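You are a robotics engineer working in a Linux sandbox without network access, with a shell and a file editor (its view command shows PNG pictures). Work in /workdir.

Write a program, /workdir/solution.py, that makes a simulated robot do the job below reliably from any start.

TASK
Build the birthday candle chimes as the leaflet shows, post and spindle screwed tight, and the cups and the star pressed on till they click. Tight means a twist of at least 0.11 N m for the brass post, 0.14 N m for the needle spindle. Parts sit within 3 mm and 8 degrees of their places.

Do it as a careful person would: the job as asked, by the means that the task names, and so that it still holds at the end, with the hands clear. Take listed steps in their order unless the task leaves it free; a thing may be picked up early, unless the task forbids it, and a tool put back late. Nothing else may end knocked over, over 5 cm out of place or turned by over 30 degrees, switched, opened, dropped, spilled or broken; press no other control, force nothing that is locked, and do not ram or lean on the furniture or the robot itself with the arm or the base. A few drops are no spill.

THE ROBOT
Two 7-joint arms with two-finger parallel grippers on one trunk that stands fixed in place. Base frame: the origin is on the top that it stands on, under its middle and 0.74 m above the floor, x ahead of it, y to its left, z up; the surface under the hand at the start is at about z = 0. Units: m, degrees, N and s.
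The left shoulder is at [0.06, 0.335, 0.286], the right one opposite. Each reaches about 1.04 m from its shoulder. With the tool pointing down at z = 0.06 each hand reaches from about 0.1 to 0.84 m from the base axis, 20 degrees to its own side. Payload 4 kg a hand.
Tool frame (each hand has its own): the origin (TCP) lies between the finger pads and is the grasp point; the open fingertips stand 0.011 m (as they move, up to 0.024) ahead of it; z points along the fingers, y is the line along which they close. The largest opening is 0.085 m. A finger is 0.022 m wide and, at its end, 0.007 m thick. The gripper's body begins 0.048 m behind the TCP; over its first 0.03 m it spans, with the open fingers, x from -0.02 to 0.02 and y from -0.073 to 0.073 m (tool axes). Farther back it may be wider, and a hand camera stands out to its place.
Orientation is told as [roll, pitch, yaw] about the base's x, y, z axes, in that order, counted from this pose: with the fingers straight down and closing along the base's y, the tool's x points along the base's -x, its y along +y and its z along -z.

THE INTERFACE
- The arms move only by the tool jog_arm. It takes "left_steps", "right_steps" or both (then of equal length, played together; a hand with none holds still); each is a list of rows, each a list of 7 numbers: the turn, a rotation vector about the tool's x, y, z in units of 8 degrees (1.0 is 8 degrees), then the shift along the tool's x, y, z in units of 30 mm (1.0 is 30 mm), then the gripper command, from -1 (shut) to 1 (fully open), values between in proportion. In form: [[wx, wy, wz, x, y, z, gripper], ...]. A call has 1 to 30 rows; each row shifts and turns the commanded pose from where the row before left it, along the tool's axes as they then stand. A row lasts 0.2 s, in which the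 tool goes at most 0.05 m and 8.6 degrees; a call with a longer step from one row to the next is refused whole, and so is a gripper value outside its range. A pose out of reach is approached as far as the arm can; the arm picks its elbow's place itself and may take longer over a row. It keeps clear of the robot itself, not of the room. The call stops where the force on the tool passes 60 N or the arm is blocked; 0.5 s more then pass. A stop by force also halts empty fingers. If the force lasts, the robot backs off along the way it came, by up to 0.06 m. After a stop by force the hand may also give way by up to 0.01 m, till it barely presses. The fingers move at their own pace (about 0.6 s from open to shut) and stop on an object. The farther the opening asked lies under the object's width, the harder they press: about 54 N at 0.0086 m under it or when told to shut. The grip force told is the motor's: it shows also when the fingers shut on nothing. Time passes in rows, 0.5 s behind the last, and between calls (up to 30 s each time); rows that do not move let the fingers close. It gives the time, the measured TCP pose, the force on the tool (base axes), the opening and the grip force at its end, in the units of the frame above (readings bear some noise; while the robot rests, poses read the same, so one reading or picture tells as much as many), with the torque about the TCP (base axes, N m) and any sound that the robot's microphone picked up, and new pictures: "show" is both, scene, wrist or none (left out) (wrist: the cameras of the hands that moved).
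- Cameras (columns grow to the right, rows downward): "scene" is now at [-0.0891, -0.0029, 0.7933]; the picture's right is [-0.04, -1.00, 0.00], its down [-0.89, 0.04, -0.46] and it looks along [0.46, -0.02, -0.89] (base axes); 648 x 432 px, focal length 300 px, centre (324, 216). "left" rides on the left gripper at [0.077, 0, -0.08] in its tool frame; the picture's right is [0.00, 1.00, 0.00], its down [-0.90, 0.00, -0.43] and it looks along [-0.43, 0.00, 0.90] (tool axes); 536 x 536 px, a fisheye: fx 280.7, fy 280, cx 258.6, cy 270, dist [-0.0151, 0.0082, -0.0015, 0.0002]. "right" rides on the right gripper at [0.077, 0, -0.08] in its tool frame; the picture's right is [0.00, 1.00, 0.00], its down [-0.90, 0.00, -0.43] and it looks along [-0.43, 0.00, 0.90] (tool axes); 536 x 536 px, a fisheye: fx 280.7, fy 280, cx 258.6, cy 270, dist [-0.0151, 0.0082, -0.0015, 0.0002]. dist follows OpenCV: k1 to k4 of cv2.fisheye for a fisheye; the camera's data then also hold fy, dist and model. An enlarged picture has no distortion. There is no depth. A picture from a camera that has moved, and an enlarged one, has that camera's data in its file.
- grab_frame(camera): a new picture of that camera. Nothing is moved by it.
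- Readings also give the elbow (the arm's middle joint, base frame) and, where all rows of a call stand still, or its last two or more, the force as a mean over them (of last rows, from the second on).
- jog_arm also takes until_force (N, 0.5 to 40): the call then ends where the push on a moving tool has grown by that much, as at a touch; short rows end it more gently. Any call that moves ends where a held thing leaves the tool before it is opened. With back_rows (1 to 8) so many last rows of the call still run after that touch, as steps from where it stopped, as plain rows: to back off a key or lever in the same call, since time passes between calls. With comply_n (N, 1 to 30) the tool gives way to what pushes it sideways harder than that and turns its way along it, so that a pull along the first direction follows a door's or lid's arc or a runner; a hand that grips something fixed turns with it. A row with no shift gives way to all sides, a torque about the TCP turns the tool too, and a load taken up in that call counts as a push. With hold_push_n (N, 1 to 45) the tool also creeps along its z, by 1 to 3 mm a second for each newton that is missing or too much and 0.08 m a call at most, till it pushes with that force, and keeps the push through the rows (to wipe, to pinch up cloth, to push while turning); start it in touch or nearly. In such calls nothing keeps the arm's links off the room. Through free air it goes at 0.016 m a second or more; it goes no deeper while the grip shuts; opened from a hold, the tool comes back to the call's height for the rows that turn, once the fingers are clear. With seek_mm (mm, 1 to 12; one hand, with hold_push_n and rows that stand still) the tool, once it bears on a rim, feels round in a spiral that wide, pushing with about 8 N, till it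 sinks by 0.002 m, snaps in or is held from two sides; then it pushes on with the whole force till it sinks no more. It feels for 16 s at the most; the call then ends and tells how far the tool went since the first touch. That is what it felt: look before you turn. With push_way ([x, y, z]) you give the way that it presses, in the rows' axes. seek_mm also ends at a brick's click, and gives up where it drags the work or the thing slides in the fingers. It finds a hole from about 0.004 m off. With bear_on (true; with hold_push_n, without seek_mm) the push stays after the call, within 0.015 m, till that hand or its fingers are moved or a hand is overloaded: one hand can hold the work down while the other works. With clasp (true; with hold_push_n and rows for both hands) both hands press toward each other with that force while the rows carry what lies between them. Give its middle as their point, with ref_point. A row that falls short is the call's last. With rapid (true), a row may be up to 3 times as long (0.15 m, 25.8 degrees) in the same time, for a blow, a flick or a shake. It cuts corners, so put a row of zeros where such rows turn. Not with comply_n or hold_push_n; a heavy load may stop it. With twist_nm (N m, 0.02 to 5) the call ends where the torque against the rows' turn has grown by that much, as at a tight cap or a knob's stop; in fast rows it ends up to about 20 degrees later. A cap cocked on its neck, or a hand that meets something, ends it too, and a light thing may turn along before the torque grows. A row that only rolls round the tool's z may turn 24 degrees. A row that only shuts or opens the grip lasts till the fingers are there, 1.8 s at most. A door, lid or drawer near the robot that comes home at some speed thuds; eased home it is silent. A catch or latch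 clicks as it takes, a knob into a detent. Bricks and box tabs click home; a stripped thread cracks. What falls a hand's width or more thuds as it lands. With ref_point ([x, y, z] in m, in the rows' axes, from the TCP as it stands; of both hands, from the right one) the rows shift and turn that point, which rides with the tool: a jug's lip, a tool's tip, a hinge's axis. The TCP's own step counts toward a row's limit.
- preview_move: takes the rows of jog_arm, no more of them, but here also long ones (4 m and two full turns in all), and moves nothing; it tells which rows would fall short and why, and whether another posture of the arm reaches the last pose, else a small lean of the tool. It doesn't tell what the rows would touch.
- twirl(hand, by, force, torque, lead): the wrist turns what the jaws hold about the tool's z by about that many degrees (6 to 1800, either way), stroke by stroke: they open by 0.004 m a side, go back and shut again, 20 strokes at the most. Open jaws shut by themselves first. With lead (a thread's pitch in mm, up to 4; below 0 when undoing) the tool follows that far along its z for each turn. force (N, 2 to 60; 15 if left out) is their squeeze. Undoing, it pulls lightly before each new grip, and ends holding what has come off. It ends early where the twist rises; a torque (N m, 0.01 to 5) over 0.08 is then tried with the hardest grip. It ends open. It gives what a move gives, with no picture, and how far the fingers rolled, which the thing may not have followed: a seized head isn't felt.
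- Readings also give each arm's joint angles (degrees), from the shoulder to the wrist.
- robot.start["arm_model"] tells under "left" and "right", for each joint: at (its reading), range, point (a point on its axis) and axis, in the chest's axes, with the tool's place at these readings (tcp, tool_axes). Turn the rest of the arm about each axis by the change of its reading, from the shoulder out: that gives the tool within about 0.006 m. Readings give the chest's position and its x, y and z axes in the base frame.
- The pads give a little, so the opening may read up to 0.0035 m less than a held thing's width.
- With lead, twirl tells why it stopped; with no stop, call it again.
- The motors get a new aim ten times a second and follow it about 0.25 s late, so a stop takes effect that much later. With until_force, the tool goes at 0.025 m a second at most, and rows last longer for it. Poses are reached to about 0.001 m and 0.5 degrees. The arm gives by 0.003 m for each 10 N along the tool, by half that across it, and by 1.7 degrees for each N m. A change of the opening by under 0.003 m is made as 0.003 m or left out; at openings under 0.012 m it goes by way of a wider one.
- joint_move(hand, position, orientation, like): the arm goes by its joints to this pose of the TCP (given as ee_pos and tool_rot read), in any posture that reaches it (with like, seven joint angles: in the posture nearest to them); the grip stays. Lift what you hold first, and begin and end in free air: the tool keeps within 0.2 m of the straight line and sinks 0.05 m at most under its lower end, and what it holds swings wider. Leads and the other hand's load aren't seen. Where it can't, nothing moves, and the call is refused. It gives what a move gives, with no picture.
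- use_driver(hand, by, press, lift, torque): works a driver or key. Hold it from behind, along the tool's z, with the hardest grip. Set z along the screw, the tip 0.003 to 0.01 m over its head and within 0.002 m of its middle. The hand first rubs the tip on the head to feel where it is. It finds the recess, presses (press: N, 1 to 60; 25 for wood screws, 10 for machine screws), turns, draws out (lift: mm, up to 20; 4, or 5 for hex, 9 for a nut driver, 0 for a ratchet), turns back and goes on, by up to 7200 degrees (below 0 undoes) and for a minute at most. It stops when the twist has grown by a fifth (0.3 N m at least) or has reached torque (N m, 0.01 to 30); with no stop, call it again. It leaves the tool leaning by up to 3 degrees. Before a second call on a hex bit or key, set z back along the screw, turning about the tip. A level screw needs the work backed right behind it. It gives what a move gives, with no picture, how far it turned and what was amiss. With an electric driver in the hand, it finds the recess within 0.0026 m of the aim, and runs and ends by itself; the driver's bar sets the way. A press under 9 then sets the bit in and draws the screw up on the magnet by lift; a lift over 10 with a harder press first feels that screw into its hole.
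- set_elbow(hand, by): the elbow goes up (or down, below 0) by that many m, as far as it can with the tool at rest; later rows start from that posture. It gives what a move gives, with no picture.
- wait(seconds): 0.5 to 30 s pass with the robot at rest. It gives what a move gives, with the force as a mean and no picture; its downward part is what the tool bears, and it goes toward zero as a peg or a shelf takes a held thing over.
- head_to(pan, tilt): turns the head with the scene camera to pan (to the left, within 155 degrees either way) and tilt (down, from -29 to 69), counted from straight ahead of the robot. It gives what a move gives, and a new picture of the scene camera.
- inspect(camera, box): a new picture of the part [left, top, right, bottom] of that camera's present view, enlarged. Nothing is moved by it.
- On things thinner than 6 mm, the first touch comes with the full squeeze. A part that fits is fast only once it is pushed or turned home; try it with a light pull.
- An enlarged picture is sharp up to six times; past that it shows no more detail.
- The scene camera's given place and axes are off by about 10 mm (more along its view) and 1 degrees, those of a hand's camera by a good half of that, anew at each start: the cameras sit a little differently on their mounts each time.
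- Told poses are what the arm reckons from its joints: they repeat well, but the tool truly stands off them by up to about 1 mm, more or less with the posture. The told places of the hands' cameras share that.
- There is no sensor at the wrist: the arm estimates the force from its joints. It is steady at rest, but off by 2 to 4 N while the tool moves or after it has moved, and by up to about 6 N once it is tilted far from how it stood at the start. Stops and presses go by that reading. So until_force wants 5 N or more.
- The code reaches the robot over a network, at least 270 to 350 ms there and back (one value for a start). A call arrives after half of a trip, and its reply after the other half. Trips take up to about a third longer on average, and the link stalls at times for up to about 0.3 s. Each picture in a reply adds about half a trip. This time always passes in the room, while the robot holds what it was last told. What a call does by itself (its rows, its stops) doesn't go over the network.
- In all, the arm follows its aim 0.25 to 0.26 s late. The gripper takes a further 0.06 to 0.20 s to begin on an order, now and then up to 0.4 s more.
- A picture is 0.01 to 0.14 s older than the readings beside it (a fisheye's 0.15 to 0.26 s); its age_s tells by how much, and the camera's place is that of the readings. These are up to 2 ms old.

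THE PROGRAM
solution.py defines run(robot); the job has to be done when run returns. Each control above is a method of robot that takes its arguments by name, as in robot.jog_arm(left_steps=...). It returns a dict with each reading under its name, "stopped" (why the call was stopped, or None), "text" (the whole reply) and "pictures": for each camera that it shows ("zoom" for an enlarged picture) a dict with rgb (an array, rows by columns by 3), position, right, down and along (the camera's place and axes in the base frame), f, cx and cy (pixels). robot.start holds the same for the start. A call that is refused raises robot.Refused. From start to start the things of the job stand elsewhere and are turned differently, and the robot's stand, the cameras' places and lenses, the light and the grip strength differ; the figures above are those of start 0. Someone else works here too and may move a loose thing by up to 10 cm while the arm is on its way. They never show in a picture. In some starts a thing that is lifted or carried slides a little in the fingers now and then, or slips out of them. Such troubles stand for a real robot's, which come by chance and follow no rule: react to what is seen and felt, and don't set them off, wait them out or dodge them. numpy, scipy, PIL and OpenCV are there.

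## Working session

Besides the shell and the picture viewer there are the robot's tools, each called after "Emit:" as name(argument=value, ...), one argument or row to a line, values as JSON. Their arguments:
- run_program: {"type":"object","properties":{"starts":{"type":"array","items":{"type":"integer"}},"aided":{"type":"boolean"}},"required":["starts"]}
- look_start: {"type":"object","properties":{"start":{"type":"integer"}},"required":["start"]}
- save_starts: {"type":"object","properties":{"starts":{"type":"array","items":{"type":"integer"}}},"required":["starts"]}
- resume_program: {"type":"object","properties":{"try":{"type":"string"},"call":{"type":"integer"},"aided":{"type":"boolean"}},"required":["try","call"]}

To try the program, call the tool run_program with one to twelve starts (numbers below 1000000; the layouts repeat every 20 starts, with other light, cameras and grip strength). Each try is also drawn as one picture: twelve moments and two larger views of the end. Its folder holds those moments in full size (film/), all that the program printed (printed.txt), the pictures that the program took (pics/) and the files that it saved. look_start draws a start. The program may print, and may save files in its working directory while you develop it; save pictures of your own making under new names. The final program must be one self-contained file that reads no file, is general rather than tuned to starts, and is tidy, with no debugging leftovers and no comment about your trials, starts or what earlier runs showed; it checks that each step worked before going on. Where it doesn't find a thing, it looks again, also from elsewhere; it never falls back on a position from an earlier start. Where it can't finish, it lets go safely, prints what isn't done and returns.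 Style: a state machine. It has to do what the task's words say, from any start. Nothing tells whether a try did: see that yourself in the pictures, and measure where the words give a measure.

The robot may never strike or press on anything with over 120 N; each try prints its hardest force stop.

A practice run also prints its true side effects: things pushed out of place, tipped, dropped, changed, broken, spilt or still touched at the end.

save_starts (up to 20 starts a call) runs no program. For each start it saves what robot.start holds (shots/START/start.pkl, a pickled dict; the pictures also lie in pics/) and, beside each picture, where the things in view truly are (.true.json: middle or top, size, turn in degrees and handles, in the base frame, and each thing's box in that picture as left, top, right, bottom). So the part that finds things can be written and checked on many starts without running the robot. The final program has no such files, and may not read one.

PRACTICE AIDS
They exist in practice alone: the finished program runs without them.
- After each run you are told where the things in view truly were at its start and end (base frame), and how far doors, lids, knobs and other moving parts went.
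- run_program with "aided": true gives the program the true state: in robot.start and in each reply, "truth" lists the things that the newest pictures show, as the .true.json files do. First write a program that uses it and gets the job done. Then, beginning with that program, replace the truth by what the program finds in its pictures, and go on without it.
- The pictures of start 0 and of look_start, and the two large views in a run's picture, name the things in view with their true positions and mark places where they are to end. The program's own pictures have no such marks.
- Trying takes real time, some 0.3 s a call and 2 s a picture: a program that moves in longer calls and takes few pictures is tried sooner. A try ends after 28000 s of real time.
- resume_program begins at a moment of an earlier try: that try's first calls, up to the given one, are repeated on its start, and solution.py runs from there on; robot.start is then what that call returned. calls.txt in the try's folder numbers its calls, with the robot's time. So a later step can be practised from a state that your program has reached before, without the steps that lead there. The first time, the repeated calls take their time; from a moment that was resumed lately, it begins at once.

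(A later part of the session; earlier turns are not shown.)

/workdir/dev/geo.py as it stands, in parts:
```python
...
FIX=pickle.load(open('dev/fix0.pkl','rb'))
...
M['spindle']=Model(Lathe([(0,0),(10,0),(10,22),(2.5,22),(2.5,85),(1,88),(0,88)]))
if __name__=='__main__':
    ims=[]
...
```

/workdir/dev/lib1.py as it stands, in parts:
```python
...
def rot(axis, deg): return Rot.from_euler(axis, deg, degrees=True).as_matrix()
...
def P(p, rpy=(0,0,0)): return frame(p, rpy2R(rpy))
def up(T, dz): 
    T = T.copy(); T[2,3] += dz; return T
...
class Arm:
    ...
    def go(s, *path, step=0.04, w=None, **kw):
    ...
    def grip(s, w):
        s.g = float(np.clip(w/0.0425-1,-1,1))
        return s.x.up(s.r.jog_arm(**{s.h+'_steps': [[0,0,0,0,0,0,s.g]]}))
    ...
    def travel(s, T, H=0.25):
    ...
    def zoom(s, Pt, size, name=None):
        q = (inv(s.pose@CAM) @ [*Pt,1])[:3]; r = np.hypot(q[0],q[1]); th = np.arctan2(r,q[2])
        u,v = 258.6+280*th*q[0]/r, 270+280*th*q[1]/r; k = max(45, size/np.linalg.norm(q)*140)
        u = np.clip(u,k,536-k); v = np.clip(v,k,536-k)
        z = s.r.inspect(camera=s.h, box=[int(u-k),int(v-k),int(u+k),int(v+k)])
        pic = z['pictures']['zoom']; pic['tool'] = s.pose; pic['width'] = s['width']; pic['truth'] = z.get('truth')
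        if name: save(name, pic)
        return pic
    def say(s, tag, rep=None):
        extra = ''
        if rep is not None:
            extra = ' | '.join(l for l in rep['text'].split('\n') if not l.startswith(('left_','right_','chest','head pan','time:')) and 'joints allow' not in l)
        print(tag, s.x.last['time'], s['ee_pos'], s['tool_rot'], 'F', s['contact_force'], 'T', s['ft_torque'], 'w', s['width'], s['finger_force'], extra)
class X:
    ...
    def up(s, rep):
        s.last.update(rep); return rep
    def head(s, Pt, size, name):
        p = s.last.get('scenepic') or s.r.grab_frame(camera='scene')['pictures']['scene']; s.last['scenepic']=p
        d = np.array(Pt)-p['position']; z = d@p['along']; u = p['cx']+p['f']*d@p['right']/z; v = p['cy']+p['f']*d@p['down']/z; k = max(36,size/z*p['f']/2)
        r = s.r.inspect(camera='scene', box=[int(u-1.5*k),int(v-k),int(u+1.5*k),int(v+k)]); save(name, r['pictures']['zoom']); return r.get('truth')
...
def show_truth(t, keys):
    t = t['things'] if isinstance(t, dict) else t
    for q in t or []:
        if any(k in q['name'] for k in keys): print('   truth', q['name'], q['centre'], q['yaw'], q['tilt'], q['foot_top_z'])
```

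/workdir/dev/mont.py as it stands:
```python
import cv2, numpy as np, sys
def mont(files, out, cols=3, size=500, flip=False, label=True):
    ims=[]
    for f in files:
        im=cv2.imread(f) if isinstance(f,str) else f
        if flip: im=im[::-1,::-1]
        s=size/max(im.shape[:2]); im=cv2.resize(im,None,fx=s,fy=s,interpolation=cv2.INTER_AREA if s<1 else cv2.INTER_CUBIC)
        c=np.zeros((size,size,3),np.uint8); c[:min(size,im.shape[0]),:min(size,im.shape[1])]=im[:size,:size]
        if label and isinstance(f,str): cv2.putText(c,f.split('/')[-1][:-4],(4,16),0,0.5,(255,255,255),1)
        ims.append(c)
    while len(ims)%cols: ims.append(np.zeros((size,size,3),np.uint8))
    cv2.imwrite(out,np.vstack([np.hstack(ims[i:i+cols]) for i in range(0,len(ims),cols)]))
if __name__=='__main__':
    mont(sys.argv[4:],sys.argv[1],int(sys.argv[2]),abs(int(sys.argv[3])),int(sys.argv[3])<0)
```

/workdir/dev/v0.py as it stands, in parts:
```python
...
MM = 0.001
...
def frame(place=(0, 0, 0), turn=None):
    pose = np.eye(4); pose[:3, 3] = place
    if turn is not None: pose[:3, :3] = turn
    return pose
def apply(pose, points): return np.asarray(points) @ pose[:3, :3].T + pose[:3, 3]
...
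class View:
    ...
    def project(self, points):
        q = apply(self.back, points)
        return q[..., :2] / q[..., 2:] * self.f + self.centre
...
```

View /tmp/a.png

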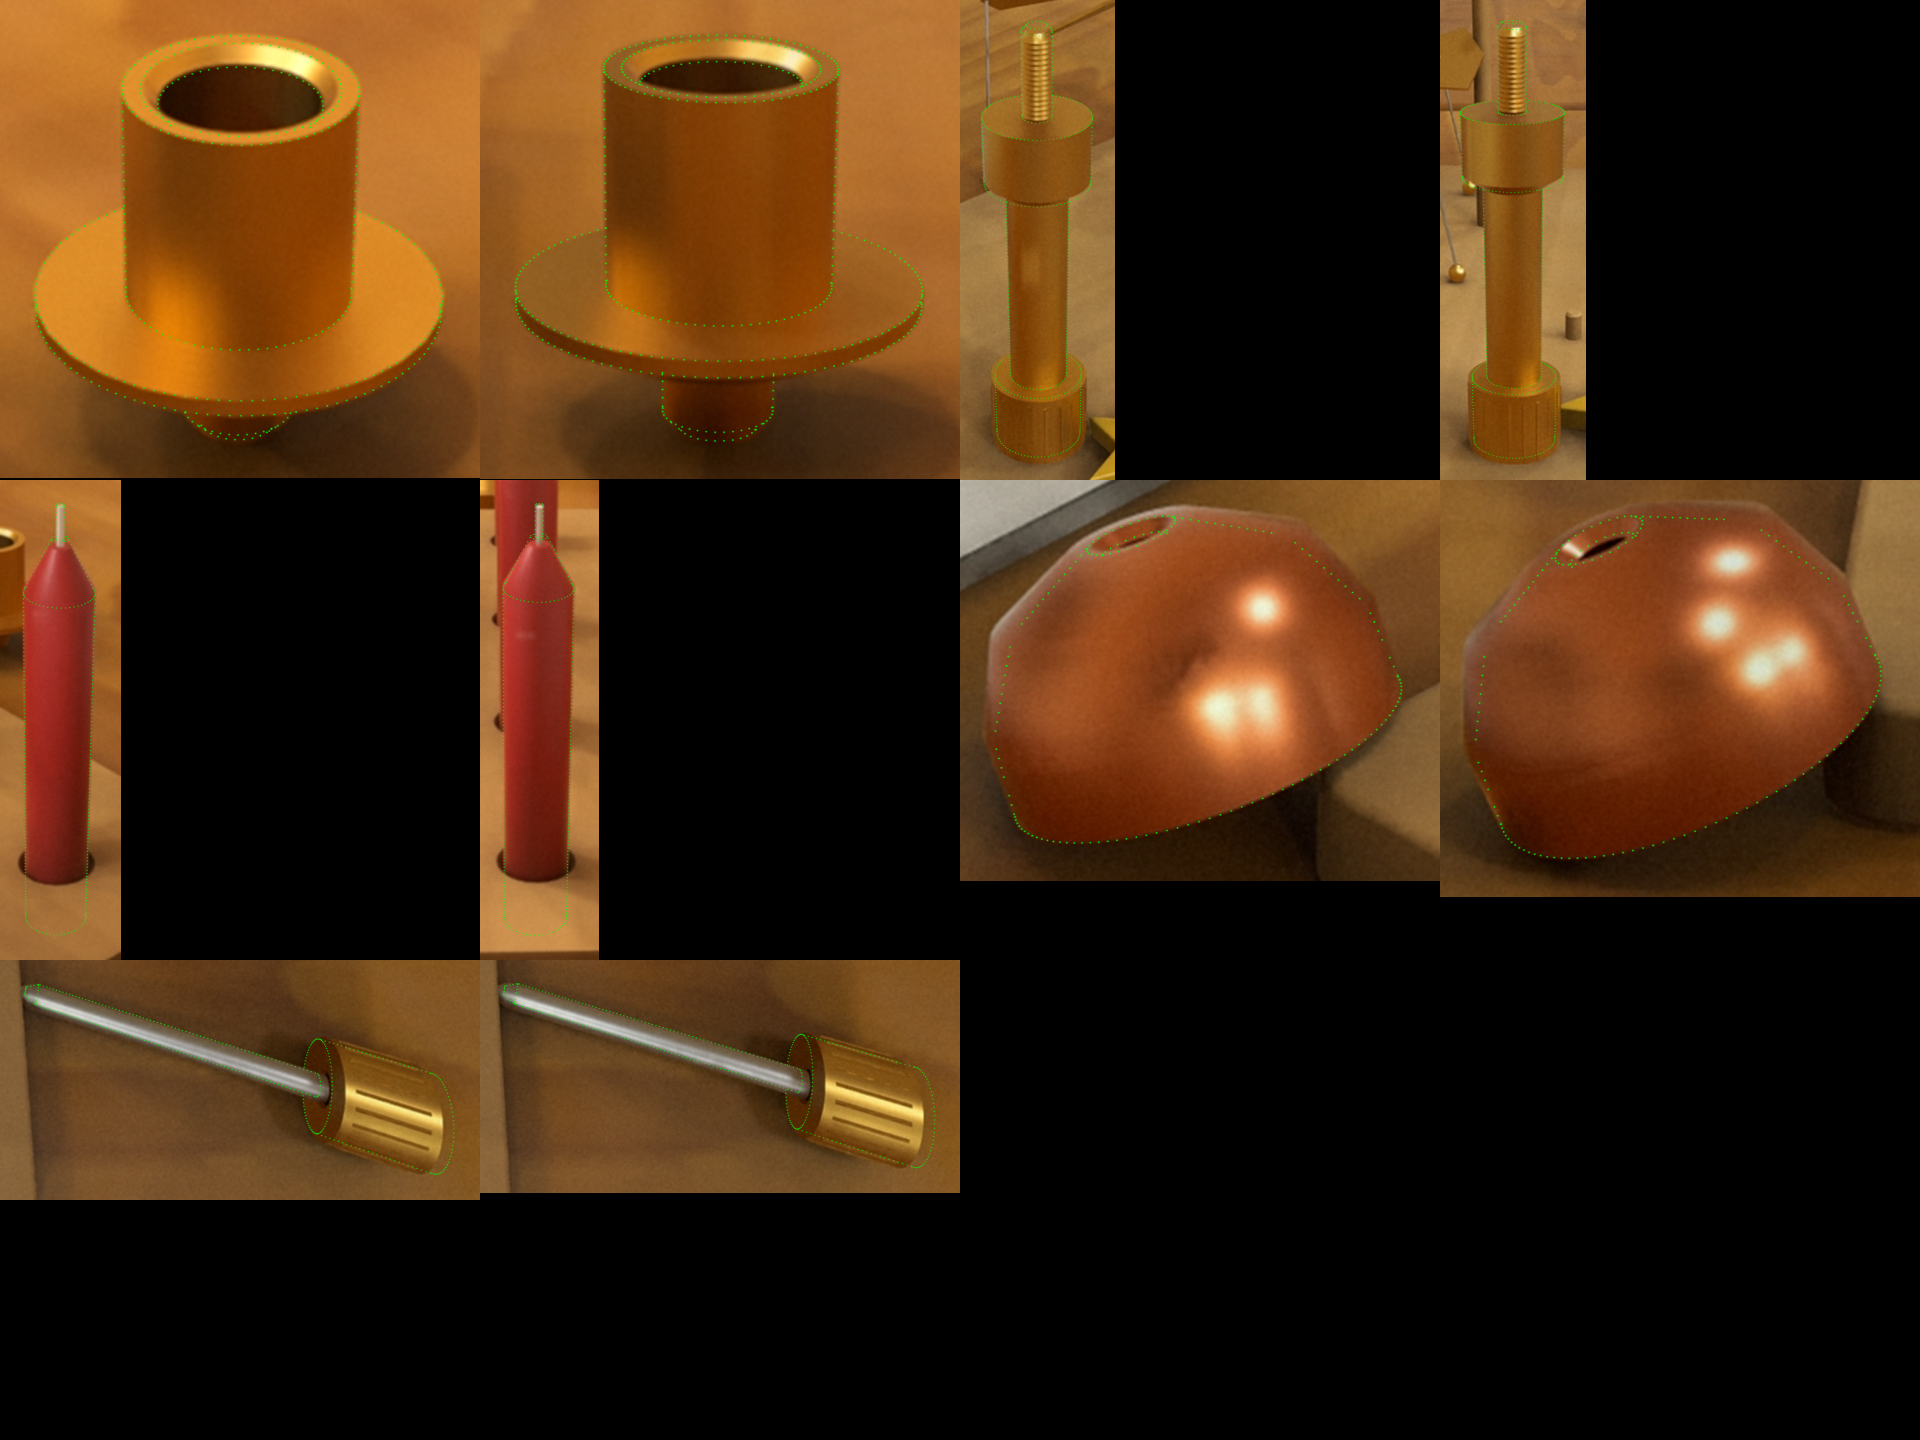

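```bash
cd /workdir; cat dev/lib1.py > solution.py; cat >> solution.py <<'EOF'
def run(robot):
    x = X(robot); L,R = x.L,x.R
    B=np.array([0.2157,0.0498,0]); BL=np.array([0.2169,0.0514,0])
    G=P([0.3457,-0.1425,0.0905],[0,0,90])
    R.grip(0.04); R.travel(up(G,0.06),0.2); R.go(G,step=0.01); R.say('grip',R.grip(0.0))
    R.go(up(G,0.04),step=0.01); R.say('lifted')
    D=P(B+[0,0,0.038+0.0785],[0,0,90])
    R.go(up(D,0.015)); R.say('over'); R.zoom(B+[0,0,0.05],0.09,'over')
    R.say('touch',R.go(up(D,-0.015),step=0.001,until_force=6)); R.zoom(B+[0,0,0.05],0.09,'touch')
    show_truth(x.head(B,0.25,'h0'),['post','base'])
    for i in range(4):
        rep=x.up(robot.twirl(hand='right',by=1800,force=20,torque=0.16,lead=1.0)); R.say('twirl',rep)
        show_truth(x.head(B,0.25,f'h{i+1}'),['post','base'])
        if rep['stopped']: print(rep['stopped'])
    R.aim=R.pose; R.zoom(B+[0,0,0.05],0.09,'screwed')
    print(rep['text'])
EOF
```

```text
(no output)
```

Emit:
run_program(
  starts=[0],
  aided=true,
)

```text
start 0: the program ran to its end; ended at 128 s after 22 calls; force stops 0; side effects: none; picture: runs/008_start0/film.png
truly, at the start (base frame, m): blue chime base middle [0.216, 0.05, 0.019], turned 171.0 degrees; red chime candle middle [0.358, 0.387, 0.051], turned -88.0 degrees; red chime candle middle [0.361, 0.327, 0.051], turned -88.0 degrees; red chime candle middle [0.363, 0.267, 0.051], turned -88.0 degrees; red chime candle middle [0.365, 0.207, 0.051], turned -88.0 degrees; steel bell bracket middle [0.256, -0.177, 0.039], turned -97.0 degrees; copper bell middle [0.468, -0.134, 0.016], turned 99.0 degrees; copper bell middle [0.199, -0.207, 0.016], turned 64.0 degrees; brass vane wheel middle [0.416, -0.301, 0.053],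 turned -91.0 degrees; brass candle cup middle [0.197, 0.421, 0.017], turned 106.0 degrees; brass candle cup middle [0.348, 0.437, 0.015], turned -27.0 degrees; brass candle cup middle [0.182, 0.217, 0.017], turned 95.0 degrees; brass candle cup middle [0.441, 0.328, 0.017], turned -118.0 degrees; brass post middle [0.346, -0.143, 0.061], turned -97.0 degrees; needle spindle middle [0.234, -0.419, 0.008], turned 11.0 degrees; yellow star middle [0.313, -0.151, 0.018], turned 92.0 degrees
truly, at the end (base frame, m): blue chime base middle [0.216, 0.05, 0.019], turned 171.0 degrees; red chime candle middle [0.358, 0.387, 0.051], turned -88.0 degrees; red chime candle middle [0.361, 0.327, 0.051], turned -88.0 degrees; red chime candle middle [0.363, 0.267, 0.051], turned -88.0 degrees; red chime candle middle [0.365, 0.207, 0.051], turned -88.0 degrees; steel bell bracket middle [0.256, -0.177, 0.039], turned -97.0 degrees; copper bell middle [0.468, -0.134, 0.016], turned 98.0 degrees; copper bell middle [0.199, -0.207, 0.016], turned 64.0 degrees; brass vane wheel middle [0.416, -0.301, 0.053], turned -91.0 degrees; brass candle cup middle [0.197, 0.421, 0.017], turned 106.0 degrees; brass candle cup middle [0.348, 0.437, 0.015], turned -27.0 degrees; brass candle cup middle [0.182, 0.217, 0.017], turned 95.0 degrees; brass candle cup middle [0.441, 0.328, 0.017], turned -118.0 degrees; brass post middle [0.216, 0.05, 0.075], turned -93.0 degrees; needle spindle middle [0.234, -0.419, 0.008], turned 11.0 degrees; yellow star middle [0.313, -0.151, 0.018], turned 92.0 degrees
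 as far along as the tool got
   truth blue chime base [0.216, 0.05, 0.019] 171.0 0 [0.0, 0.038]
   truth brass post [0.216, 0.05, 0.078] -97.0 0 [0.029, 0.126]
twirl 87.6 [0.2165, 0.0499, 0.1057] [-0.1, 0.2, 139.6] F [-0.1, 0.9, -1.4] T [-0.27, 0.01, -0.04] w 0.0324 0.1 fingers rolled: 1030.0 | strokes: 6
   truth blue chime base [0.216, 0.05, 0.019] 171.0 0 [0.0, 0.038]
   truth brass post [0.216, 0.05, 0.075] -48.0 0 [0.026, 0.123]
twirl 101.6 [0.2164, 0.05, 0.1054] [0.0, 0.3, 157.7] F [1.1, 0.6, -1.3] T [-0.21, 0.11, -0.04] w 0.0324 0.1 fingers rolled: 32.0 | strokes: 2 | stopped: the twist at the wrist rose to the torque asked for
   truth blue chime base [0.216, 0.05, 0.019] 171.0 0 [0.0, 0.038]
   truth brass post [0.216, 0.05, 0.075] -90.0 0 [0.026, 0.123]
the twist at the wrist rose to the torque asked for
twirl 113.8 [0.2163, 0.05, 0.1054] [0.0, 0.3, 154.9] F [1.6, 0.7, -1.2] T [-0.03, 0.14, 0.01] w 0.0324 0.0 fingers rolled: 1.0 | strokes: 2 | stopped: the twist at the wrist rose to the torque asked for
   truth blue chime base [0.216, 0.05, 0.019] 171.0 0 [0.0, 0.038]
   truth brass post [0.216, 0.05, 0.075] -93.0 0 [0.026, 0.123]
the twist at the wrist rose to the torque asked for
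twirl 126.1 [0.2161, 0.0501, 0.1054] [-0.1, 0.3, 152.1] F [-0.5, 1.6, -2.9] T [-0.33, -0.06, 0.01] w 0.0324 0.0 fingers rolled: 1.0 | strokes: 2 | stopped: the twist at the wrist rose to the torque asked for
   truth blue chime base [0.216, 0.05, 0.019] 171.0 0 [0.0, 0.038]
   truth brass post [0.216, 0.05, 0.075] -93.0 0 [0.026, 0.123]
the twist at the wrist rose to the torque asked for
time: 126.1
left_ee_pos: [0.5162, 0.5178, 0.2752]
left_tool_rot: [0.0, 0.0, 0.0]
left_contact_force: [0.2, 0.2, -0.2]
left_mean force: [0.18, 0.24, -0.15]
left_ft_torque: [-0.04, 0.0, 0.02]
left_width: 0.0852
left_finger_force: 0.2
left_joint angles: [4.0, 30.6, 44.7, 78.7, -21.4, 79.3, -139.4]
left_elbow: [0.2779, 0.322, 0.6461]
right_ee_pos: [0.2161, 0.0501, 0.1054]
right_tool_rot: [-0.1, 0.3, 152.1]
right_contact_force: [-0.5, 1.6, -2.9]
right_mean force: [-0.5, 1.75, -2.79]
right_ft_torque: [-0.33, -0.06, 0.01]
right_width: 0.0324
right_finger_force: 0.0
right_joint angles: [72.0, 29.2, 6.0, 110.2, -4.1, 40.8, -91.6]
right_elbow: [0.1291, -0.1359, 0.6531]
chest position: [-0.0001, -0.0001, 0.2856]
chest axes: [[1.0, 0.0, 0.0], [0.0, 1.0, 0.0], [0.0, 0.0, 1.0]]
head pan, tilt: [-2.3, 62.3]
fingers rolled: 1.0
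strokes: 2
stopped: the twist at the wrist rose to the torque asked for
```

```bash
cd /workdir/runs/008_start0; grep -v '^left_\|^right_\|^chest' printed.txt | cut -c1-500; cat calls.txt | tr '\n' ';'
```

```text
grip 10.2 [0.3459, -0.143, 0.0907] [0.0, 0.2, 90.0] F [0.7, 2.2, -1.1] T [-0.28, 0.04, -0.09] w 0.0216 54.0 
lifted 12.2 [0.346, -0.1434, 0.1309] [-0.1, 0.2, 90.0] F [-0.8, -0.3, -1.2] T [0.02, -0.16, -0.18] w 0.0216 53.3 
over 14.5 [0.216, 0.049, 0.1317] [-0.1, 0.0, 89.9] F [-0.3, -1.1, -1.8] T [0.12, -0.1, 0.01] w 0.0216 53.4 
touch 21.5 [0.2162, 0.0494, 0.1076] [-0.1, 0.0, 90.0] F [-0.7, 1.4, 0.5] T [-0.24, -0.23, 0.1] w 0.0216 54.1 stopped in row 28 (right hand): the force on the tool changed by as much as was asked; the commanded pose now lies on the row's line, as far along as the tool got
   truth blue chime base [0.216, 0.05, 0.019] 171.0 0 [0.0, 0.038]
   truth brass post [0.216, 0.05, 0.078] -97.0 0 [0.029, 0.126]
twirl 87.6 [0.2165, 0.0499, 0.1057] [-0.1, 0.2, 139.6] F [-0.1, 0.9, -1.4] T [-0.27, 0.01, -0.04] w 0.0324 0.1 fingers rolled: 1030.0 | strokes: 6
   truth blue chime base [0.216, 0.05, 0.019] 171.0 0 [0.0, 0.038]
   truth brass post [0.216, 0.05, 0.075] -48.0 0 [0.026, 0.123]
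twirl 101.6 [0.2164, 0.05, 0.1054] [0.0, 0.3, 157.7] F [1.1, 0.6, -1.3] T [-0.21, 0.11, -0.04] w 0.0324 0.1 fingers rolled: 32.0 | strokes: 2 | stopped: the twist at the wrist rose to the torque asked for
   truth blue chime base [0.216, 0.05, 0.019] 171.0 0 [0.0, 0.038]
   truth brass post [0.216, 0.05, 0.075] -90.0 0 [0.026, 0.123]
the twist at the wrist rose to the torque asked for
twirl 113.8 [0.2163, 0.05, 0.1054] [0.0, 0.3, 154.9] F [1.6, 0.7, -1.2] T [-0.03, 0.14, 0.01] w 0.0324 0.0 fingers rolled: 1.0 | strokes: 2 | stopped: the twist at the wrist rose to the torque asked for
   truth blue chime base [0.216, 0.05, 0.019] 171.0 0 [0.0, 0.038]
   truth brass post [0.216, 0.05, 0.075] -93.0 0 [0.026, 0.123]
the twist at the wrist rose to the torque asked for
twirl 126.1 [0.2161, 0.0501, 0.1054] [-0.1, 0.3, 152.1] F [-0.5, 1.6, -2.9] T [-0.33, -0.06, 0.01] w 0.0324 0.0 fingers rolled: 1.0 | strokes: 2 | stopped: the twist at the wrist rose to the torque asked for
   truth blue chime base [0.216, 0.05, 0.019] 171.0 0 [0.0, 0.038]
   truth brass post [0.216, 0.05, 0.075] -93.0 0 [0.026, 0.123]
the twist at the wrist rose to the torque asked for
time: 126.1
head pan, tilt: [-2.3, 62.3]
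fingers rolled: 1.0
strokes: 2
stopped: the twist at the wrist rose to the torque asked for
1 1.4 s jog_arm;2 1.8 s preview_move;3 2.2 s preview_move;4 6.5 s jog_arm;5 8.7 s jog_arm;6 10.2 s jog_arm;7 12.2 s jog_arm;8 14.5 s jog_arm;9 14.9 s inspect;10 21.5 s jog_arm;11 22.1 s inspect;12 22.8 s grab_frame;13 23.3 s inspect;14 87.6 s twirl;15 88.0 s inspect;16 101.6 s twirl;17 102.1 s inspect;18 113.8 s twirl;19 114.3 s inspect;20 126.1 s twirl;21 126.5 s inspect;22 127.1 s inspect;
```

```bash
cd /workdir; cat dev/lib1.py > solution.py; cat >> solution.py <<'EOF'
def run(robot):
    x = X(robot); L,R = x.L,x.R
    B=np.array([0.2157,0.0498,0])
    for tq in [0.2,0.25,0.3,0.4,0.5,0.7,1.0]:
        rep=x.up(robot.twirl(hand='right',by=120,force=20,torque=tq,lead=1.0)); R.say(f'twirl {tq}',rep)
        show_truth(x.head(B,0.25,f'h'),['post','base'])
EOF
```

```text
(no output)
```

Emit:
resume_program(
  try="008_start0",
  call=16,
  aided=true,
)

```text
start 0: the program ran to its end; ended at 215 s after 15 calls; force stops 0; side effects: none; picture: runs/009_start0/film.png
truly, at the start (base frame, m): blue chime base middle [0.216, 0.05, 0.019], turned 171.0 degrees; red chime candle middle [0.358, 0.387, 0.051], turned -88.0 degrees; red chime candle middle [0.361, 0.327, 0.051], turned -88.0 degrees; red chime candle middle [0.363, 0.267, 0.051], turned -88.0 degrees; red chime candle middle [0.365, 0.207, 0.051], turned -88.0 degrees; steel bell bracket middle [0.256, -0.177, 0.039], turned -97.0 degrees; copper bell middle [0.468, -0.134, 0.016], turned 99.0 degrees; copper bell middle [0.199, -0.207, 0.016], turned 64.0 degrees; brass vane wheel middle [0.416, -0.301, 0.053], turned -91.0 degrees; brass candle cup middle [0.197, 0.421, 0.017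], turned 106.0 degrees; brass candle cup middle [0.348, 0.437, 0.015], turned -27.0 degrees; brass candle cup middle [0.182, 0.217, 0.017], turned 95.0 degrees; brass candle cup middle [0.441, 0.328, 0.017], turned -118.0 degrees; brass post middle [0.346, -0.143, 0.061], turned -97.0 degrees; needle spindle middle [0.234, -0.419, 0.008], turned 11.0 degrees; yellow star middle [0.313, -0.151, 0.018], turned 92.0 degrees
truly, at the end (base frame, m): blue chime base middle [0.216, 0.05, 0.019], turned 171.0 degrees; red chime candle middle [0.358, 0.387, 0.051], turned -88.0 degrees; red chime candle middle [0.361, 0.327, 0.051], turned -88.0 degrees; red chime candle middle [0.363, 0.267, 0.051], turned -88.0 degrees; red chime candle middle [0.365, 0.207, 0.051], turned -88.0 degrees; steel bell bracket middle [0.256, -0.177, 0.039], turned -97.0 degrees; copper bell middle [0.468, -0.134, 0.016], turned 98.0 degrees; copper bell middle [0.199, -0.207, 0.016], turned 64.0 degrees; brass vane wheel middle [0.416, -0.301, 0.053], turned -91.0 degrees; brass candle cup middle [0.197, 0.421, 0.017], turned 106.0 degrees; brass candle cup middle [0.348, 0.437, 0.015], turned -27.0 degrees; brass candle cup middle [0.182, 0.217, 0.017], turned 95.0 degrees; brass candle cup middle [0.441, 0.328, 0.017], turned -118.0 degrees; brass post middle [0.216, 0.05, 0.075], turned -97.0 degrees; needle spindle middle [0.234, -0.419, 0.008], turned 11.0 degrees; yellow star middle [0.313, -0.151, 0.018], turned 92.0 degrees
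twirl 0.2 113.4 [0.2164, 0.0498, 0.1052] [0.0, 0.2, 149.1] F [-0.1, 0.9, -1.0] T [-0.08, -0.07, -0.02] w 0.0324 0.0 fingers rolled: 2.0 | strokes: 2 | stopped: the twist at the wrist rose to the torque asked for
   truth blue chime base [0.216, 0.05, 0.019] 171.0 0 [0.0, 0.038]
   truth brass post [0.216, 0.05, 0.075] -95.0 0 [0.026, 0.123]
twirl 0.25 126.4 [0.2163, 0.0498, 0.1052] [0.0, 0.2, 138.6] F [1.0, 2.2, -2.3] T [-0.32, 0.09, -0.07] w 0.0324 0.3 fingers rolled: 2.0 | strokes: 2 | stopped: the twist at the wrist rose to the torque asked for
   truth blue chime base [0.216, 0.05, 0.019] 171.0 0 [0.0, 0.038]
   truth brass post [0.216, 0.05, 0.075] -95.0 0 [0.026, 0.123]
twirl 0.3 139.2 [0.216, 0.0501, 0.1051] [-0.1, 0.1, 129.2] F [-0.8, 2.5, -1.5] T [-0.38, -0.13, 0.1] w 0.0324 0.1 fingers rolled: 2.0 | strokes: 2 | stopped: the twist at the wrist rose to the torque asked for
   truth blue chime base [0.216, 0.05, 0.019] 171.0 0 [0.0, 0.038]
   truth brass post [0.216, 0.05, 0.075] -96.0 0 [0.026, 0.123]
twirl 0.4 153.8 [0.2162, 0.05, 0.1052] [-0.1, 0.1, 91.7] F [-0.7, 3.4, -1.3] T [-0.47, -0.13, -0.01] w 0.0324 0.0 fingers rolled: 32.0 | strokes: 2 | stopped: the twist at the wrist rose to the torque asked for
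   truth blue chime base [0.216, 0.05, 0.019] 171.0 0 [0.0, 0.038]
   truth brass post [0.216, 0.05, 0.075] -96.0 0 [0.026, 0.123]
twirl 0.5 180.2 [0.2163, 0.0503, 0.1051] [-0.1, 0.1, 91.8] F [-0.5, 1.7, -0.8] T [-0.29, -0.13, -0.05] w 0.0324 0.0 fingers rolled: 120.0 | strokes: 3
   truth blue chime base [0.216, 0.05, 0.019] 171.0 0 [0.0, 0.038]
   truth brass post [0.216, 0.05, 0.075] -97.0 0 [0.026, 0.123]
twirl 0.7 198.3 [0.2162, 0.0497, 0.105] [-0.1, -0.1, 92.1] F [1.0, 1.0, -0.8] T [-0.08, 0.02, 0.01] w 0.0324 0.1 fingers rolled: 120.0 | strokes: 2
   truth blue chime base [0.216, 0.05, 0.019] 171.0 0 [0.0, 0.038]
   truth brass post [0.216, 0.05, 0.075] -97.0 0 [0.026, 0.123]
twirl 1.0 214.5 [0.2163, 0.0491, 0.105] [0.0, -0.2, 92.5] F [1.4, 0.8, -1.9] T [-0.16, 0.13, -0.01] w 0.0324 0.0 fingers rolled: 120.0 | strokes: 2
   truth blue chime base [0.216, 0.05, 0.019] 171.0 0 [0.0, 0.038]
   truth brass post [0.216, 0.05, 0.075] -97.0 0 [0.026, 0.123]
```

```bash
cd /workdir; cat dev/lib1.py > solution.py; cat >> solution.py <<'EOF'
def run(robot):
    x = X(robot); L,R = x.L,x.R
    B=np.array([0.2157,0.0498,0]); BL=np.array([0.2169,0.0514,0])
    R.g=-0.24
    R.say('tw',x.up(robot.twirl(hand='right',by=120,force=20,torque=0.3,lead=1.0))); R.aim=R.pose
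    R.go(up(R.aim,0.1)); R.travel(P([0.4,-0.35,0.28],[0,0,90]),0.25)
    holes=[BL+rot('z',171.3+45+90*k)@[0.06,0,0] for k in range(4)]
    cups=[([0.4416,0.3301,0],[0,0,-90]),([0.183,0.218,0],[0,20,-90]),([0.198,0.422,0],[0,-0,0])]
    for k,hk in [(0,2)]:
        G=P(np.array(cups[k][0])+[0,0,0.0395],[0,0,-90])
        L.grip(0.036); L.travel(up(G,0.06),0.22); L.go(G,step=0.01); L.say('grip',L.grip(0.0))
        D=P(holes[hk]+[0,0,0.0395+0.010],[0,0,171.3+45+90*hk+180])
        L.go(up(G,0.04),step=0.01); L.travel(up(D,0.022),0.2); L.say('over'); L.zoom(holes[hk]+[0,0,0.035],0.07,f'over{k}')
        L.say('touch',L.go(up(D,-0.003),step=0.001,until_force=6)); L.zoom(holes[hk]+[0,0,0.035],0.07,f'touch{k}')
        for f in [10,15,20,30,40]:
            L.say(f'push {f}',x.up(robot.jog_arm(left_steps=[[0,0,0,0,0,0,L.g]]*10,hold_push_n=f)))
            show_truth(x.head(B,0.25,f'h'),['cup'])
        L.aim=L.pose
        L.say('pull',L.go(up(L.aim,0.004),step=0.001,until_force=6))
        L.grip(0.036); L.go(up(D,0.1)); L.zoom(holes[hk]+[0,0,0.035],0.07,f'done{k}')
        G=P([0.3665,0.2089,0.006+0.07],[0,0,180])
        L.grip(0.03); L.travel(up(G,0.07),0.22); L.go(G,step=0.01); L.say('grip',L.grip(0.010))
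        D=P(holes[hk]+[0,0,0.025+0.07],[0,0,171.3+45+90*hk+180])
        L.go(up(G,0.04),step=0.01); L.travel(up(D,0.028),0.22); L.say('over'); L.zoom(holes[hk]+[0,0,0.07],0.12,f'cover{k}')
        L.say('touch',L.go(up(D,-0.003),step=0.001,until_force=6)); L.zoom(holes[hk]+[0,0,0.07],0.12,f'ctouch{k}')
        L.grip(0.03); L.go(up(D,0.1)); show_truth(x.head(B,0.25,f'h'),['candle'])
        L.travel(P([0.4,0.35,0.28],[0,0,-90]),0.25)
    G=P([0.256,-0.177,0.022+0.022],[0,0,83])
    R.grip(0.04); R.travel(up(G,0.07),0.22); R.zoom([0.256,-0.177,0.03],0.13,'brk'); R.go(G,step=0.01); R.say('grip',R.grip(0.0))
    D=P(B+[0,0,0.106+0.022],[0,0,81.3])
    R.go(up(G,0.04),step=0.01); R.travel(up(D,0.027),0.2); R.say('over'); R.zoom(B+[0,0,0.125],0.12,'bover')
    R.say('touch',R.go(up(D,-0.003),step=0.001,until_force=6)); R.zoom(B+[0,0,0.125],0.12,'btouch')
    R.grip(0.04); R.go(up(D,0.1)); show_truth(x.head(B,0.25,f'h'),['bracket'])
EOF
```

```text
(no output)
```

Emit:
resume_program(
  try="008_start0",
  call=16,
  aided=true,
)

```text
start 0: the program ran to its end; ended at 226 s after 69 calls; force stops 0; side effects: none; picture: runs/010_start0/film.png
truly, at the start (base frame, m): blue chime base middle [0.216, 0.05, 0.019], turned 171.0 degrees; red chime candle middle [0.358, 0.387, 0.051], turned -88.0 degrees; red chime candle middle [0.361, 0.327, 0.051], turned -88.0 degrees; red chime candle middle [0.363, 0.267, 0.051], turned -88.0 degrees; red chime candle middle [0.365, 0.207, 0.051], turned -88.0 degrees; steel bell bracket middle [0.256, -0.177, 0.039], turned -97.0 degrees; copper bell middle [0.468, -0.134, 0.016], turned 99.0 degrees; copper bell middle [0.199, -0.207, 0.016], turned 64.0 degrees; brass vane wheel middle [0.416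, -0.301, 0.053], turned -91.0 degrees; brass candle cup middle [0.197, 0.421, 0.017], turned 106.0 degrees; brass candle cup middle [0.348, 0.437, 0.015], turned -27.0 degrees; brass candle cup middle [0.182, 0.217, 0.017], turned 95.0 degrees; brass candle cup middle [0.441, 0.328, 0.017], turned -118.0 degrees; brass post middle [0.346, -0.143, 0.061], turned -97.0 degrees; needle spindle middle [0.234, -0.419, 0.008], turned 11.0 degrees; yellow star middle [0.313, -0.151, 0.018], turned 92.0 degrees
truly, at the end (base frame, m): blue chime base middle [0.216, 0.05, 0.019], turned 171.0 degrees; red chime candle middle [0.358, 0.387, 0.051], turned -88.0 degrees; red chime candle middle [0.361, 0.327, 0.051], turned -88.0 degrees; red chime candle middle [0.363, 0.267, 0.051], turned -88.0 degrees; red chime candle middle [0.264, 0.085, 0.071], turned -51.0 degrees; steel bell bracket middle [0.215, 0.05, 0.123], turned -99.0 degrees; copper bell middle [0.468, -0.134, 0.016], turned 98.0 degrees; copper bell middle [0.199, -0.207, 0.016], turned 64.0 degrees; brass vane wheel middle [0.416, -0.301, 0.053], turned -91.0 degrees; brass candle cup middle [0.197, 0.421, 0.017], turned 106.0 degrees; brass candle cup middle [0.348, 0.437, 0.015], turned -27.0 degrees; brass candle cup middle [0.182, 0.217, 0.017], turned 95.0 degrees; brass candle cup middle [0.265, 0.085, 0.03], turned -173.0 degrees; brass post middle [0.216, 0.05, 0.075], turned -95.0 degrees; needle spindle middle [0.234, -0.419, 0.008], turned 11.0 degrees; yellow star middle [0.313, -0.151, 0.018], turned 92.0 degrees
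th brass candle cup [0.348, 0.437, 0.015] -27.0 41 [-0.014, 0.044]
   truth brass candle cup [0.182, 0.217, 0.017] 95.0 0 [0.0, 0.033]
   truth brass candle cup [0.265, 0.085, 0.03] -173.0 0 [0.013, 0.046]
push 40 161.8 [0.2664, 0.087, 0.0507] [0.2, 0.0, -143.6] F [-2.5, 4.4, 41.6] T [0.49, 0.18, -0.04] w 0.02 54.0 
   truth brass candle cup [0.197, 0.421, 0.017] 106.0 0 [0.0, 0.033]
   truth brass candle cup [0.348, 0.437, 0.015] -27.0 41 [-0.014, 0.044]
   truth brass candle cup [0.182, 0.217, 0.017] 95.0 0 [0.0, 0.033]
   truth brass candle cup [0.265, 0.085, 0.03] -173.0 0 [0.013, 0.046]
pull 163.6 [0.2663, 0.0872, 0.0507] [0.1, 0.0, -143.6] F [-0.6, -2.2, -0.1] T [0.31, -0.09, 0.07] w 0.02 53.3 stopped in row 2 (left hand): the force on the tool changed by as much as was asked; the commanded pose now lies on the row's line, as far along as the tool got
grip 176.4 [0.3659, 0.2084, 0.0755] [0.0, -0.1, 179.8] F [1.8, -1.0, 1.9] T [0.14, 0.23, -0.07] w 0.0128 17.4 
over 182.5 [0.2638, 0.0872, 0.1227] [-0.2, 0.0, -143.8] F [1.8, -1.7, 1.8] T [0.34, 0.31, -0.02] w 0.0128 17.2 
touch 190.5 [0.2647, 0.0865, 0.0958] [-0.2, 0.0, -143.8] F [2.6, -0.8, 0.6] T [0.14, 0.37, -0.13] w 0.0128 17.4 stopped in row 30 (left hand): the force on the tool changed by as much as was asked; the commanded pose now lies on the row's line, as far along as the tool got
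   truth red chime candle [0.358, 0.387, 0.051] -88.0 0 [0.006, 0.096]
   truth red chime candle [0.361, 0.327, 0.051] -88.0 0 [0.006, 0.096]
   truth red chime candle [0.363, 0.267, 0.051] -88.0 0 [0.006, 0.096]
   truth red chime candle [0.264, 0.085, 0.071] -51.0 0 [0.027, 0.116]
   truth brass candle cup [0.197, 0.421, 0.017] 106.0 0 [0.0, 0.033]
   truth brass candle cup [0.348, 0.437, 0.015] -27.0 41 [-0.014, 0.044]
   truth brass candle cup [0.182, 0.217, 0.017] 95.0 0 [0.0, 0.033]
   truth brass candle cup [0.265, 0.085, 0.03] -173.0 0 [0.013, 0.046]
grip 208.6 [0.2546, -0.1774, 0.0441] [-0.2, -0.3, 82.9] F [-1.8, 1.0, -0.5] T [-0.23, -0.27, 0.08] w 0.022 53.5 
over 214.3 [0.2142, 0.0497, 0.1552] [0.2, -0.3, 81.1] F [-0.5, 0.5, -1.5] T [-0.14, -0.12, 0.01] w 0.022 53.5 
touch 221.8 [0.2154, 0.0494, 0.1299] [0.1, -0.3, 81.1] F [0.0, -0.4, -0.6] T [-0.09, -0.23, 0.0] w 0.022 54.0 stopped in row 30 (right hand): the force on the tool changed by as much as was asked; the commanded pose now lies on the row's line, as far along as the tool got
   truth steel bell bracket [0.215, 0.05, 0.123] -99.0 0 [0.106, 0.14]
```

```bash
cd /workdir/runs/010_start0; cut -c1-260 printed.txt; tail -3 calls.txt; python3 ../../dev/mont.py /tmp/a.png 4 -400 over0.png touch0.png done0.png cover0.png ctouch0.png brk.png bover.png btouch.png
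```

```text
tw 114.2 [0.2161, 0.05, 0.1052] [-0.1, 0.2, 138.1] F [1.6, 0.1, -0.9] T [0.0, 0.12, -0.05] w 0.0324 0.0 fingers rolled: 17.0 | strokes: 2 | stopped: the twist at the wrist rose to the torque asked for
grip 131.0 [0.4413, 0.3307, 0.0398] [-0.1, 0.1, -89.9] F [1.2, 0.3, 3.1] T [0.05, 0.26, -0.13] w 0.02 53.9 
over 137.8 [0.2648, 0.0869, 0.0713] [0.2, -0.1, -143.7] F [2.0, 0.0, 1.5] T [0.09, 0.35, 0.01] w 0.02 53.3 
touch 143.5 [0.2661, 0.0869, 0.054] [0.2, -0.1, -143.7] F [1.9, -0.1, 1.3] T [0.14, 0.05, -0.01] w 0.02 53.0 stopped in row 21 (left hand): the force on the tool changed by as much as was asked; the commanded pose now lies on the row's line, as far along as th
push 10 147.1 [0.2662, 0.0867, 0.0538] [0.3, 0.0, -143.7] F [1.8, 1.3, 10.8] T [0.2, 0.07, -0.02] w 0.02 53.6 
   truth brass candle cup [0.197, 0.421, 0.017] 106.0 0 [0.0, 0.033]
   truth brass candle cup [0.348, 0.437, 0.015] -27.0 41 [-0.014, 0.044]
   truth brass candle cup [0.182, 0.217, 0.017] 95.0 0 [0.0, 0.033]
   truth brass candle cup [0.264, 0.085, 0.031] -172.0 0 [0.014, 0.047]
push 15 151.2 [0.2663, 0.0866, 0.0538] [0.3, 0.0, -143.7] F [1.1, 2.2, 16.0] T [0.23, 0.1, -0.03] w 0.02 53.4 
   truth brass candle cup [0.197, 0.421, 0.017] 106.0 0 [0.0, 0.033]
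   truth brass candle cup [0.348, 0.437, 0.015] -27.0 41 [-0.014, 0.044]
   truth brass candle cup [0.182, 0.217, 0.017] 95.0 0 [0.0, 0.033]
   truth brass candle cup [0.264, 0.085, 0.031] -172.0 0 [0.014, 0.047]
push 20 154.7 [0.2664, 0.0866, 0.0537] [0.3, 0.0, -143.7] F [0.9, 2.5, 18.7] T [0.25, 0.13, -0.04] w 0.02 53.2 
   truth brass candle cup [0.197, 0.421, 0.017] 106.0 0 [0.0, 0.033]
   truth brass candle cup [0.348, 0.437, 0.015] -27.0 41 [-0.014, 0.044]
   truth brass candle cup [0.182, 0.217, 0.017] 95.0 0 [0.0, 0.033]
   truth brass candle cup [0.265, 0.085, 0.031] -173.0 0 [0.014, 0.047]
push 30 158.3 [0.2664, 0.087, 0.0508] [0.2, -0.1, -143.6] F [-1.0, 2.7, 28.4] T [0.42, 0.12, -0.05] w 0.02 53.4 heard: snap
   truth brass candle cup [0.197, 0.421, 0.017] 106.0 0 [0.0, 0.033]
   truth brass candle cup [0.348, 0.437, 0.015] -27.0 41 [-0.014, 0.044]
   truth brass candle cup [0.182, 0.217, 0.017] 95.0 0 [0.0, 0.033]
   truth brass candle cup [0.265, 0.085, 0.03] -173.0 0 [0.013, 0.046]
push 40 161.8 [0.2664, 0.087, 0.0507] [0.2, 0.0, -143.6] F [-2.5, 4.4, 41.6] T [0.49, 0.18, -0.04] w 0.02 54.0 
   truth brass candle cup [0.197, 0.421, 0.017] 106.0 0 [0.0, 0.033]
   truth brass candle cup [0.348, 0.437, 0.015] -27.0 41 [-0.014, 0.044]
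   truth brass candle cup [0.182, 0.217, 0.017] 95.0 0 [0.0, 0.033]
   truth brass candle cup [0.265, 0.085, 0.03] -173.0 0 [0.013, 0.046]
pull 163.6 [0.2663, 0.0872, 0.0507] [0.1, 0.0, -143.6] F [-0.6, -2.2, -0.1] T [0.31, -0.09, 0.07] w 0.02 53.3 stopped in row 2 (left hand): the force on the tool changed by as much as was asked; the commanded pose now lies on the row's line, as far along as th
grip 176.4 [0.3659, 0.2084, 0.0755] [0.0, -0.1, 179.8] F [1.8, -1.0, 1.9] T [0.14, 0.23, -0.07] w 0.0128 17.4 
over 182.5 [0.2638, 0.0872, 0.1227] [-0.2, 0.0, -143.8] F [1.8, -1.7, 1.8] T [0.34, 0.31, -0.02] w 0.0128 17.2 
touch 190.5 [0.2647, 0.0865, 0.0958] [-0.2, 0.0, -143.8] F [2.6, -0.8, 0.6] T [0.14, 0.37, -0.13] w 0.0128 17.4 stopped in row 30 (left hand): the force on the tool changed by as much as was asked; the commanded pose now lies on the row's line, as far along as
   truth red chime candle [0.358, 0.387, 0.051] -88.0 0 [0.006, 0.096]
   truth red chime candle [0.361, 0.327, 0.051] -88.0 0 [0.006, 0.096]
   truth red chime candle [0.363, 0.267, 0.051] -88.0 0 [0.006, 0.096]
   truth red chime candle [0.264, 0.085, 0.071] -51.0 0 [0.027, 0.116]
   truth brass candle cup [0.197, 0.421, 0.017] 106.0 0 [0.0, 0.033]
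   truth brass candle cup [0.348, 0.437, 0.015] -27.0 41 [-0.014, 0.044]
   truth brass candle cup [0.182, 0.217, 0.017] 95.0 0 [0.0, 0.033]
   truth brass candle cup [0.265, 0.085, 0.03] -173.0 0 [0.013, 0.046]
grip 208.6 [0.2546, -0.1774, 0.0441] [-0.2, -0.3, 82.9] F [-1.8, 1.0, -0.5] T [-0.23, -0.27, 0.08] w 0.022 53.5 
over 214.3 [0.2142, 0.0497, 0.1552] [0.2, -0.3, 81.1] F [-0.5, 0.5, -1.5] T [-0.14, -0.12, 0.01] w 0.022 53.5 
touch 221.8 [0.2154, 0.0494, 0.1299] [0.1, -0.3, 81.1] F [0.0, -0.4, -0.6] T [-0.09, -0.23, 0.0] w 0.022 54.0 stopped in row 30 (right hand): the force on the tool changed by as much as was asked; the commanded pose now lies on the row's line, as far along as 
   truth steel bell bracket [0.215, 0.05, 0.123] -99.0 0 [0.106, 0.14]
83 224.0 s jog_arm
84 225.6 s jog_arm
85 226.0 s inspect
```

View /tmp/a.png

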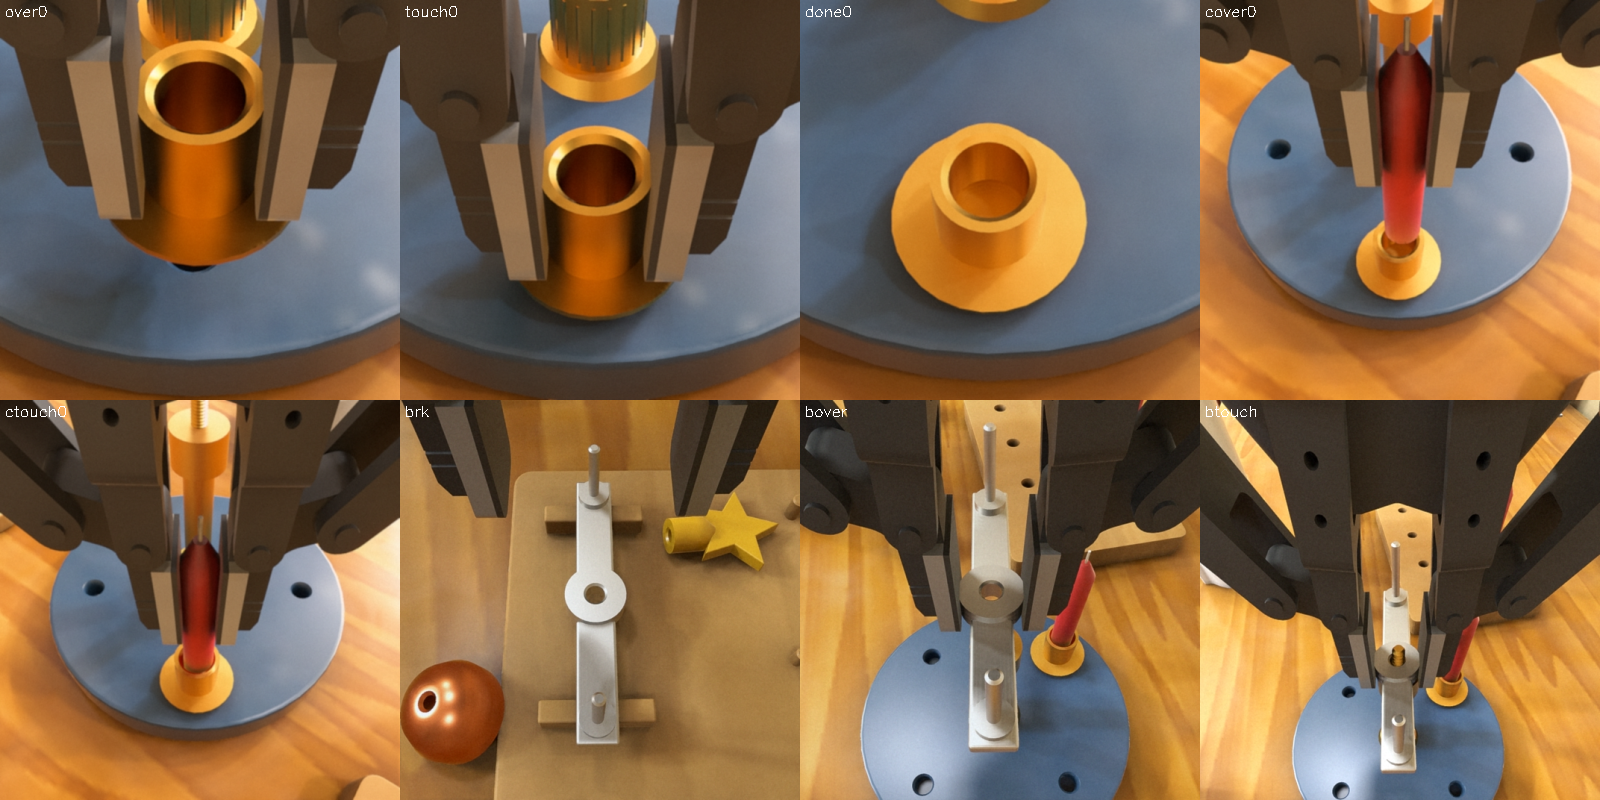

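```bash
cd /workdir; cat > dev/geo2.py <<'EOF'
from geo import *
def rect(v,T,xs,ys,s,grid=10):
    a=np.arange(xs[0],xs[1],1/s); b=np.arange(ys[1],ys[0],-1/s)
    A,B=np.meshgrid(a,b); uv=v.project(apply(T,np.stack([A,B,0*A],-1)*MM)).astype('f4')
    im=cv2.remap(v.rgb[...,::-1].copy(),uv[...,0],uv[...,1],cv2.INTER_CUBIC)
    im=np.clip(255*(im/255.)**0.7,0,255).astype('u1'); o=im.copy()
    for x in range(int(np.ceil(xs[0]/grid))*grid,xs[1],grid):
        cv2.line(o,(int((x-xs[0])*s),0),(int((x-xs[0])*s),len(b)),(0,255,0) if x else (0,0,255),1); cv2.putText(im,str(x),(int((x-xs[0])*s)+1,12),0,0.35,(255,255,255),1) if x%(2*grid)==0 else 0
    for y in range(int(np.ceil(ys[0]/grid))*grid,ys[1],grid):
        cv2.line(o,(0,int((ys[1]-y)*s)),(len(a),int((ys[1]-y)*s)),(0,255,0) if y else (0,0,255),1); cv2.putText(im,str(y),(0,int((ys[1]-y)*s)-1),0,0.35,(255,255,255),1) if y%(2*grid)==0 else 0
    return cv2.addWeighted(im,0.72,o,0.28,0)
if __name__=='__main__':
    ims=[]
    for j in (0,1,2,3):
        pic=pickle.load(open(f'runs/007_start0/grip{j}.pkl','rb')); v=View(pic,FIX['L']); T=pic['other']
        F=T@frame(turn=np.array([Y,-Z,np.cross(Y,-Z)]).T if j<3 else np.array([X,-Z,np.cross(X,-Z)]).T)
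        ims.append(rect(v,F,(-80,80) if j<3 else (-70,110),(-35,200),3))
    cv2.imwrite('/tmp/a.png',np.hstack(ims))
EOF
python3 dev/geo2.py
```

```text
(no output)
```

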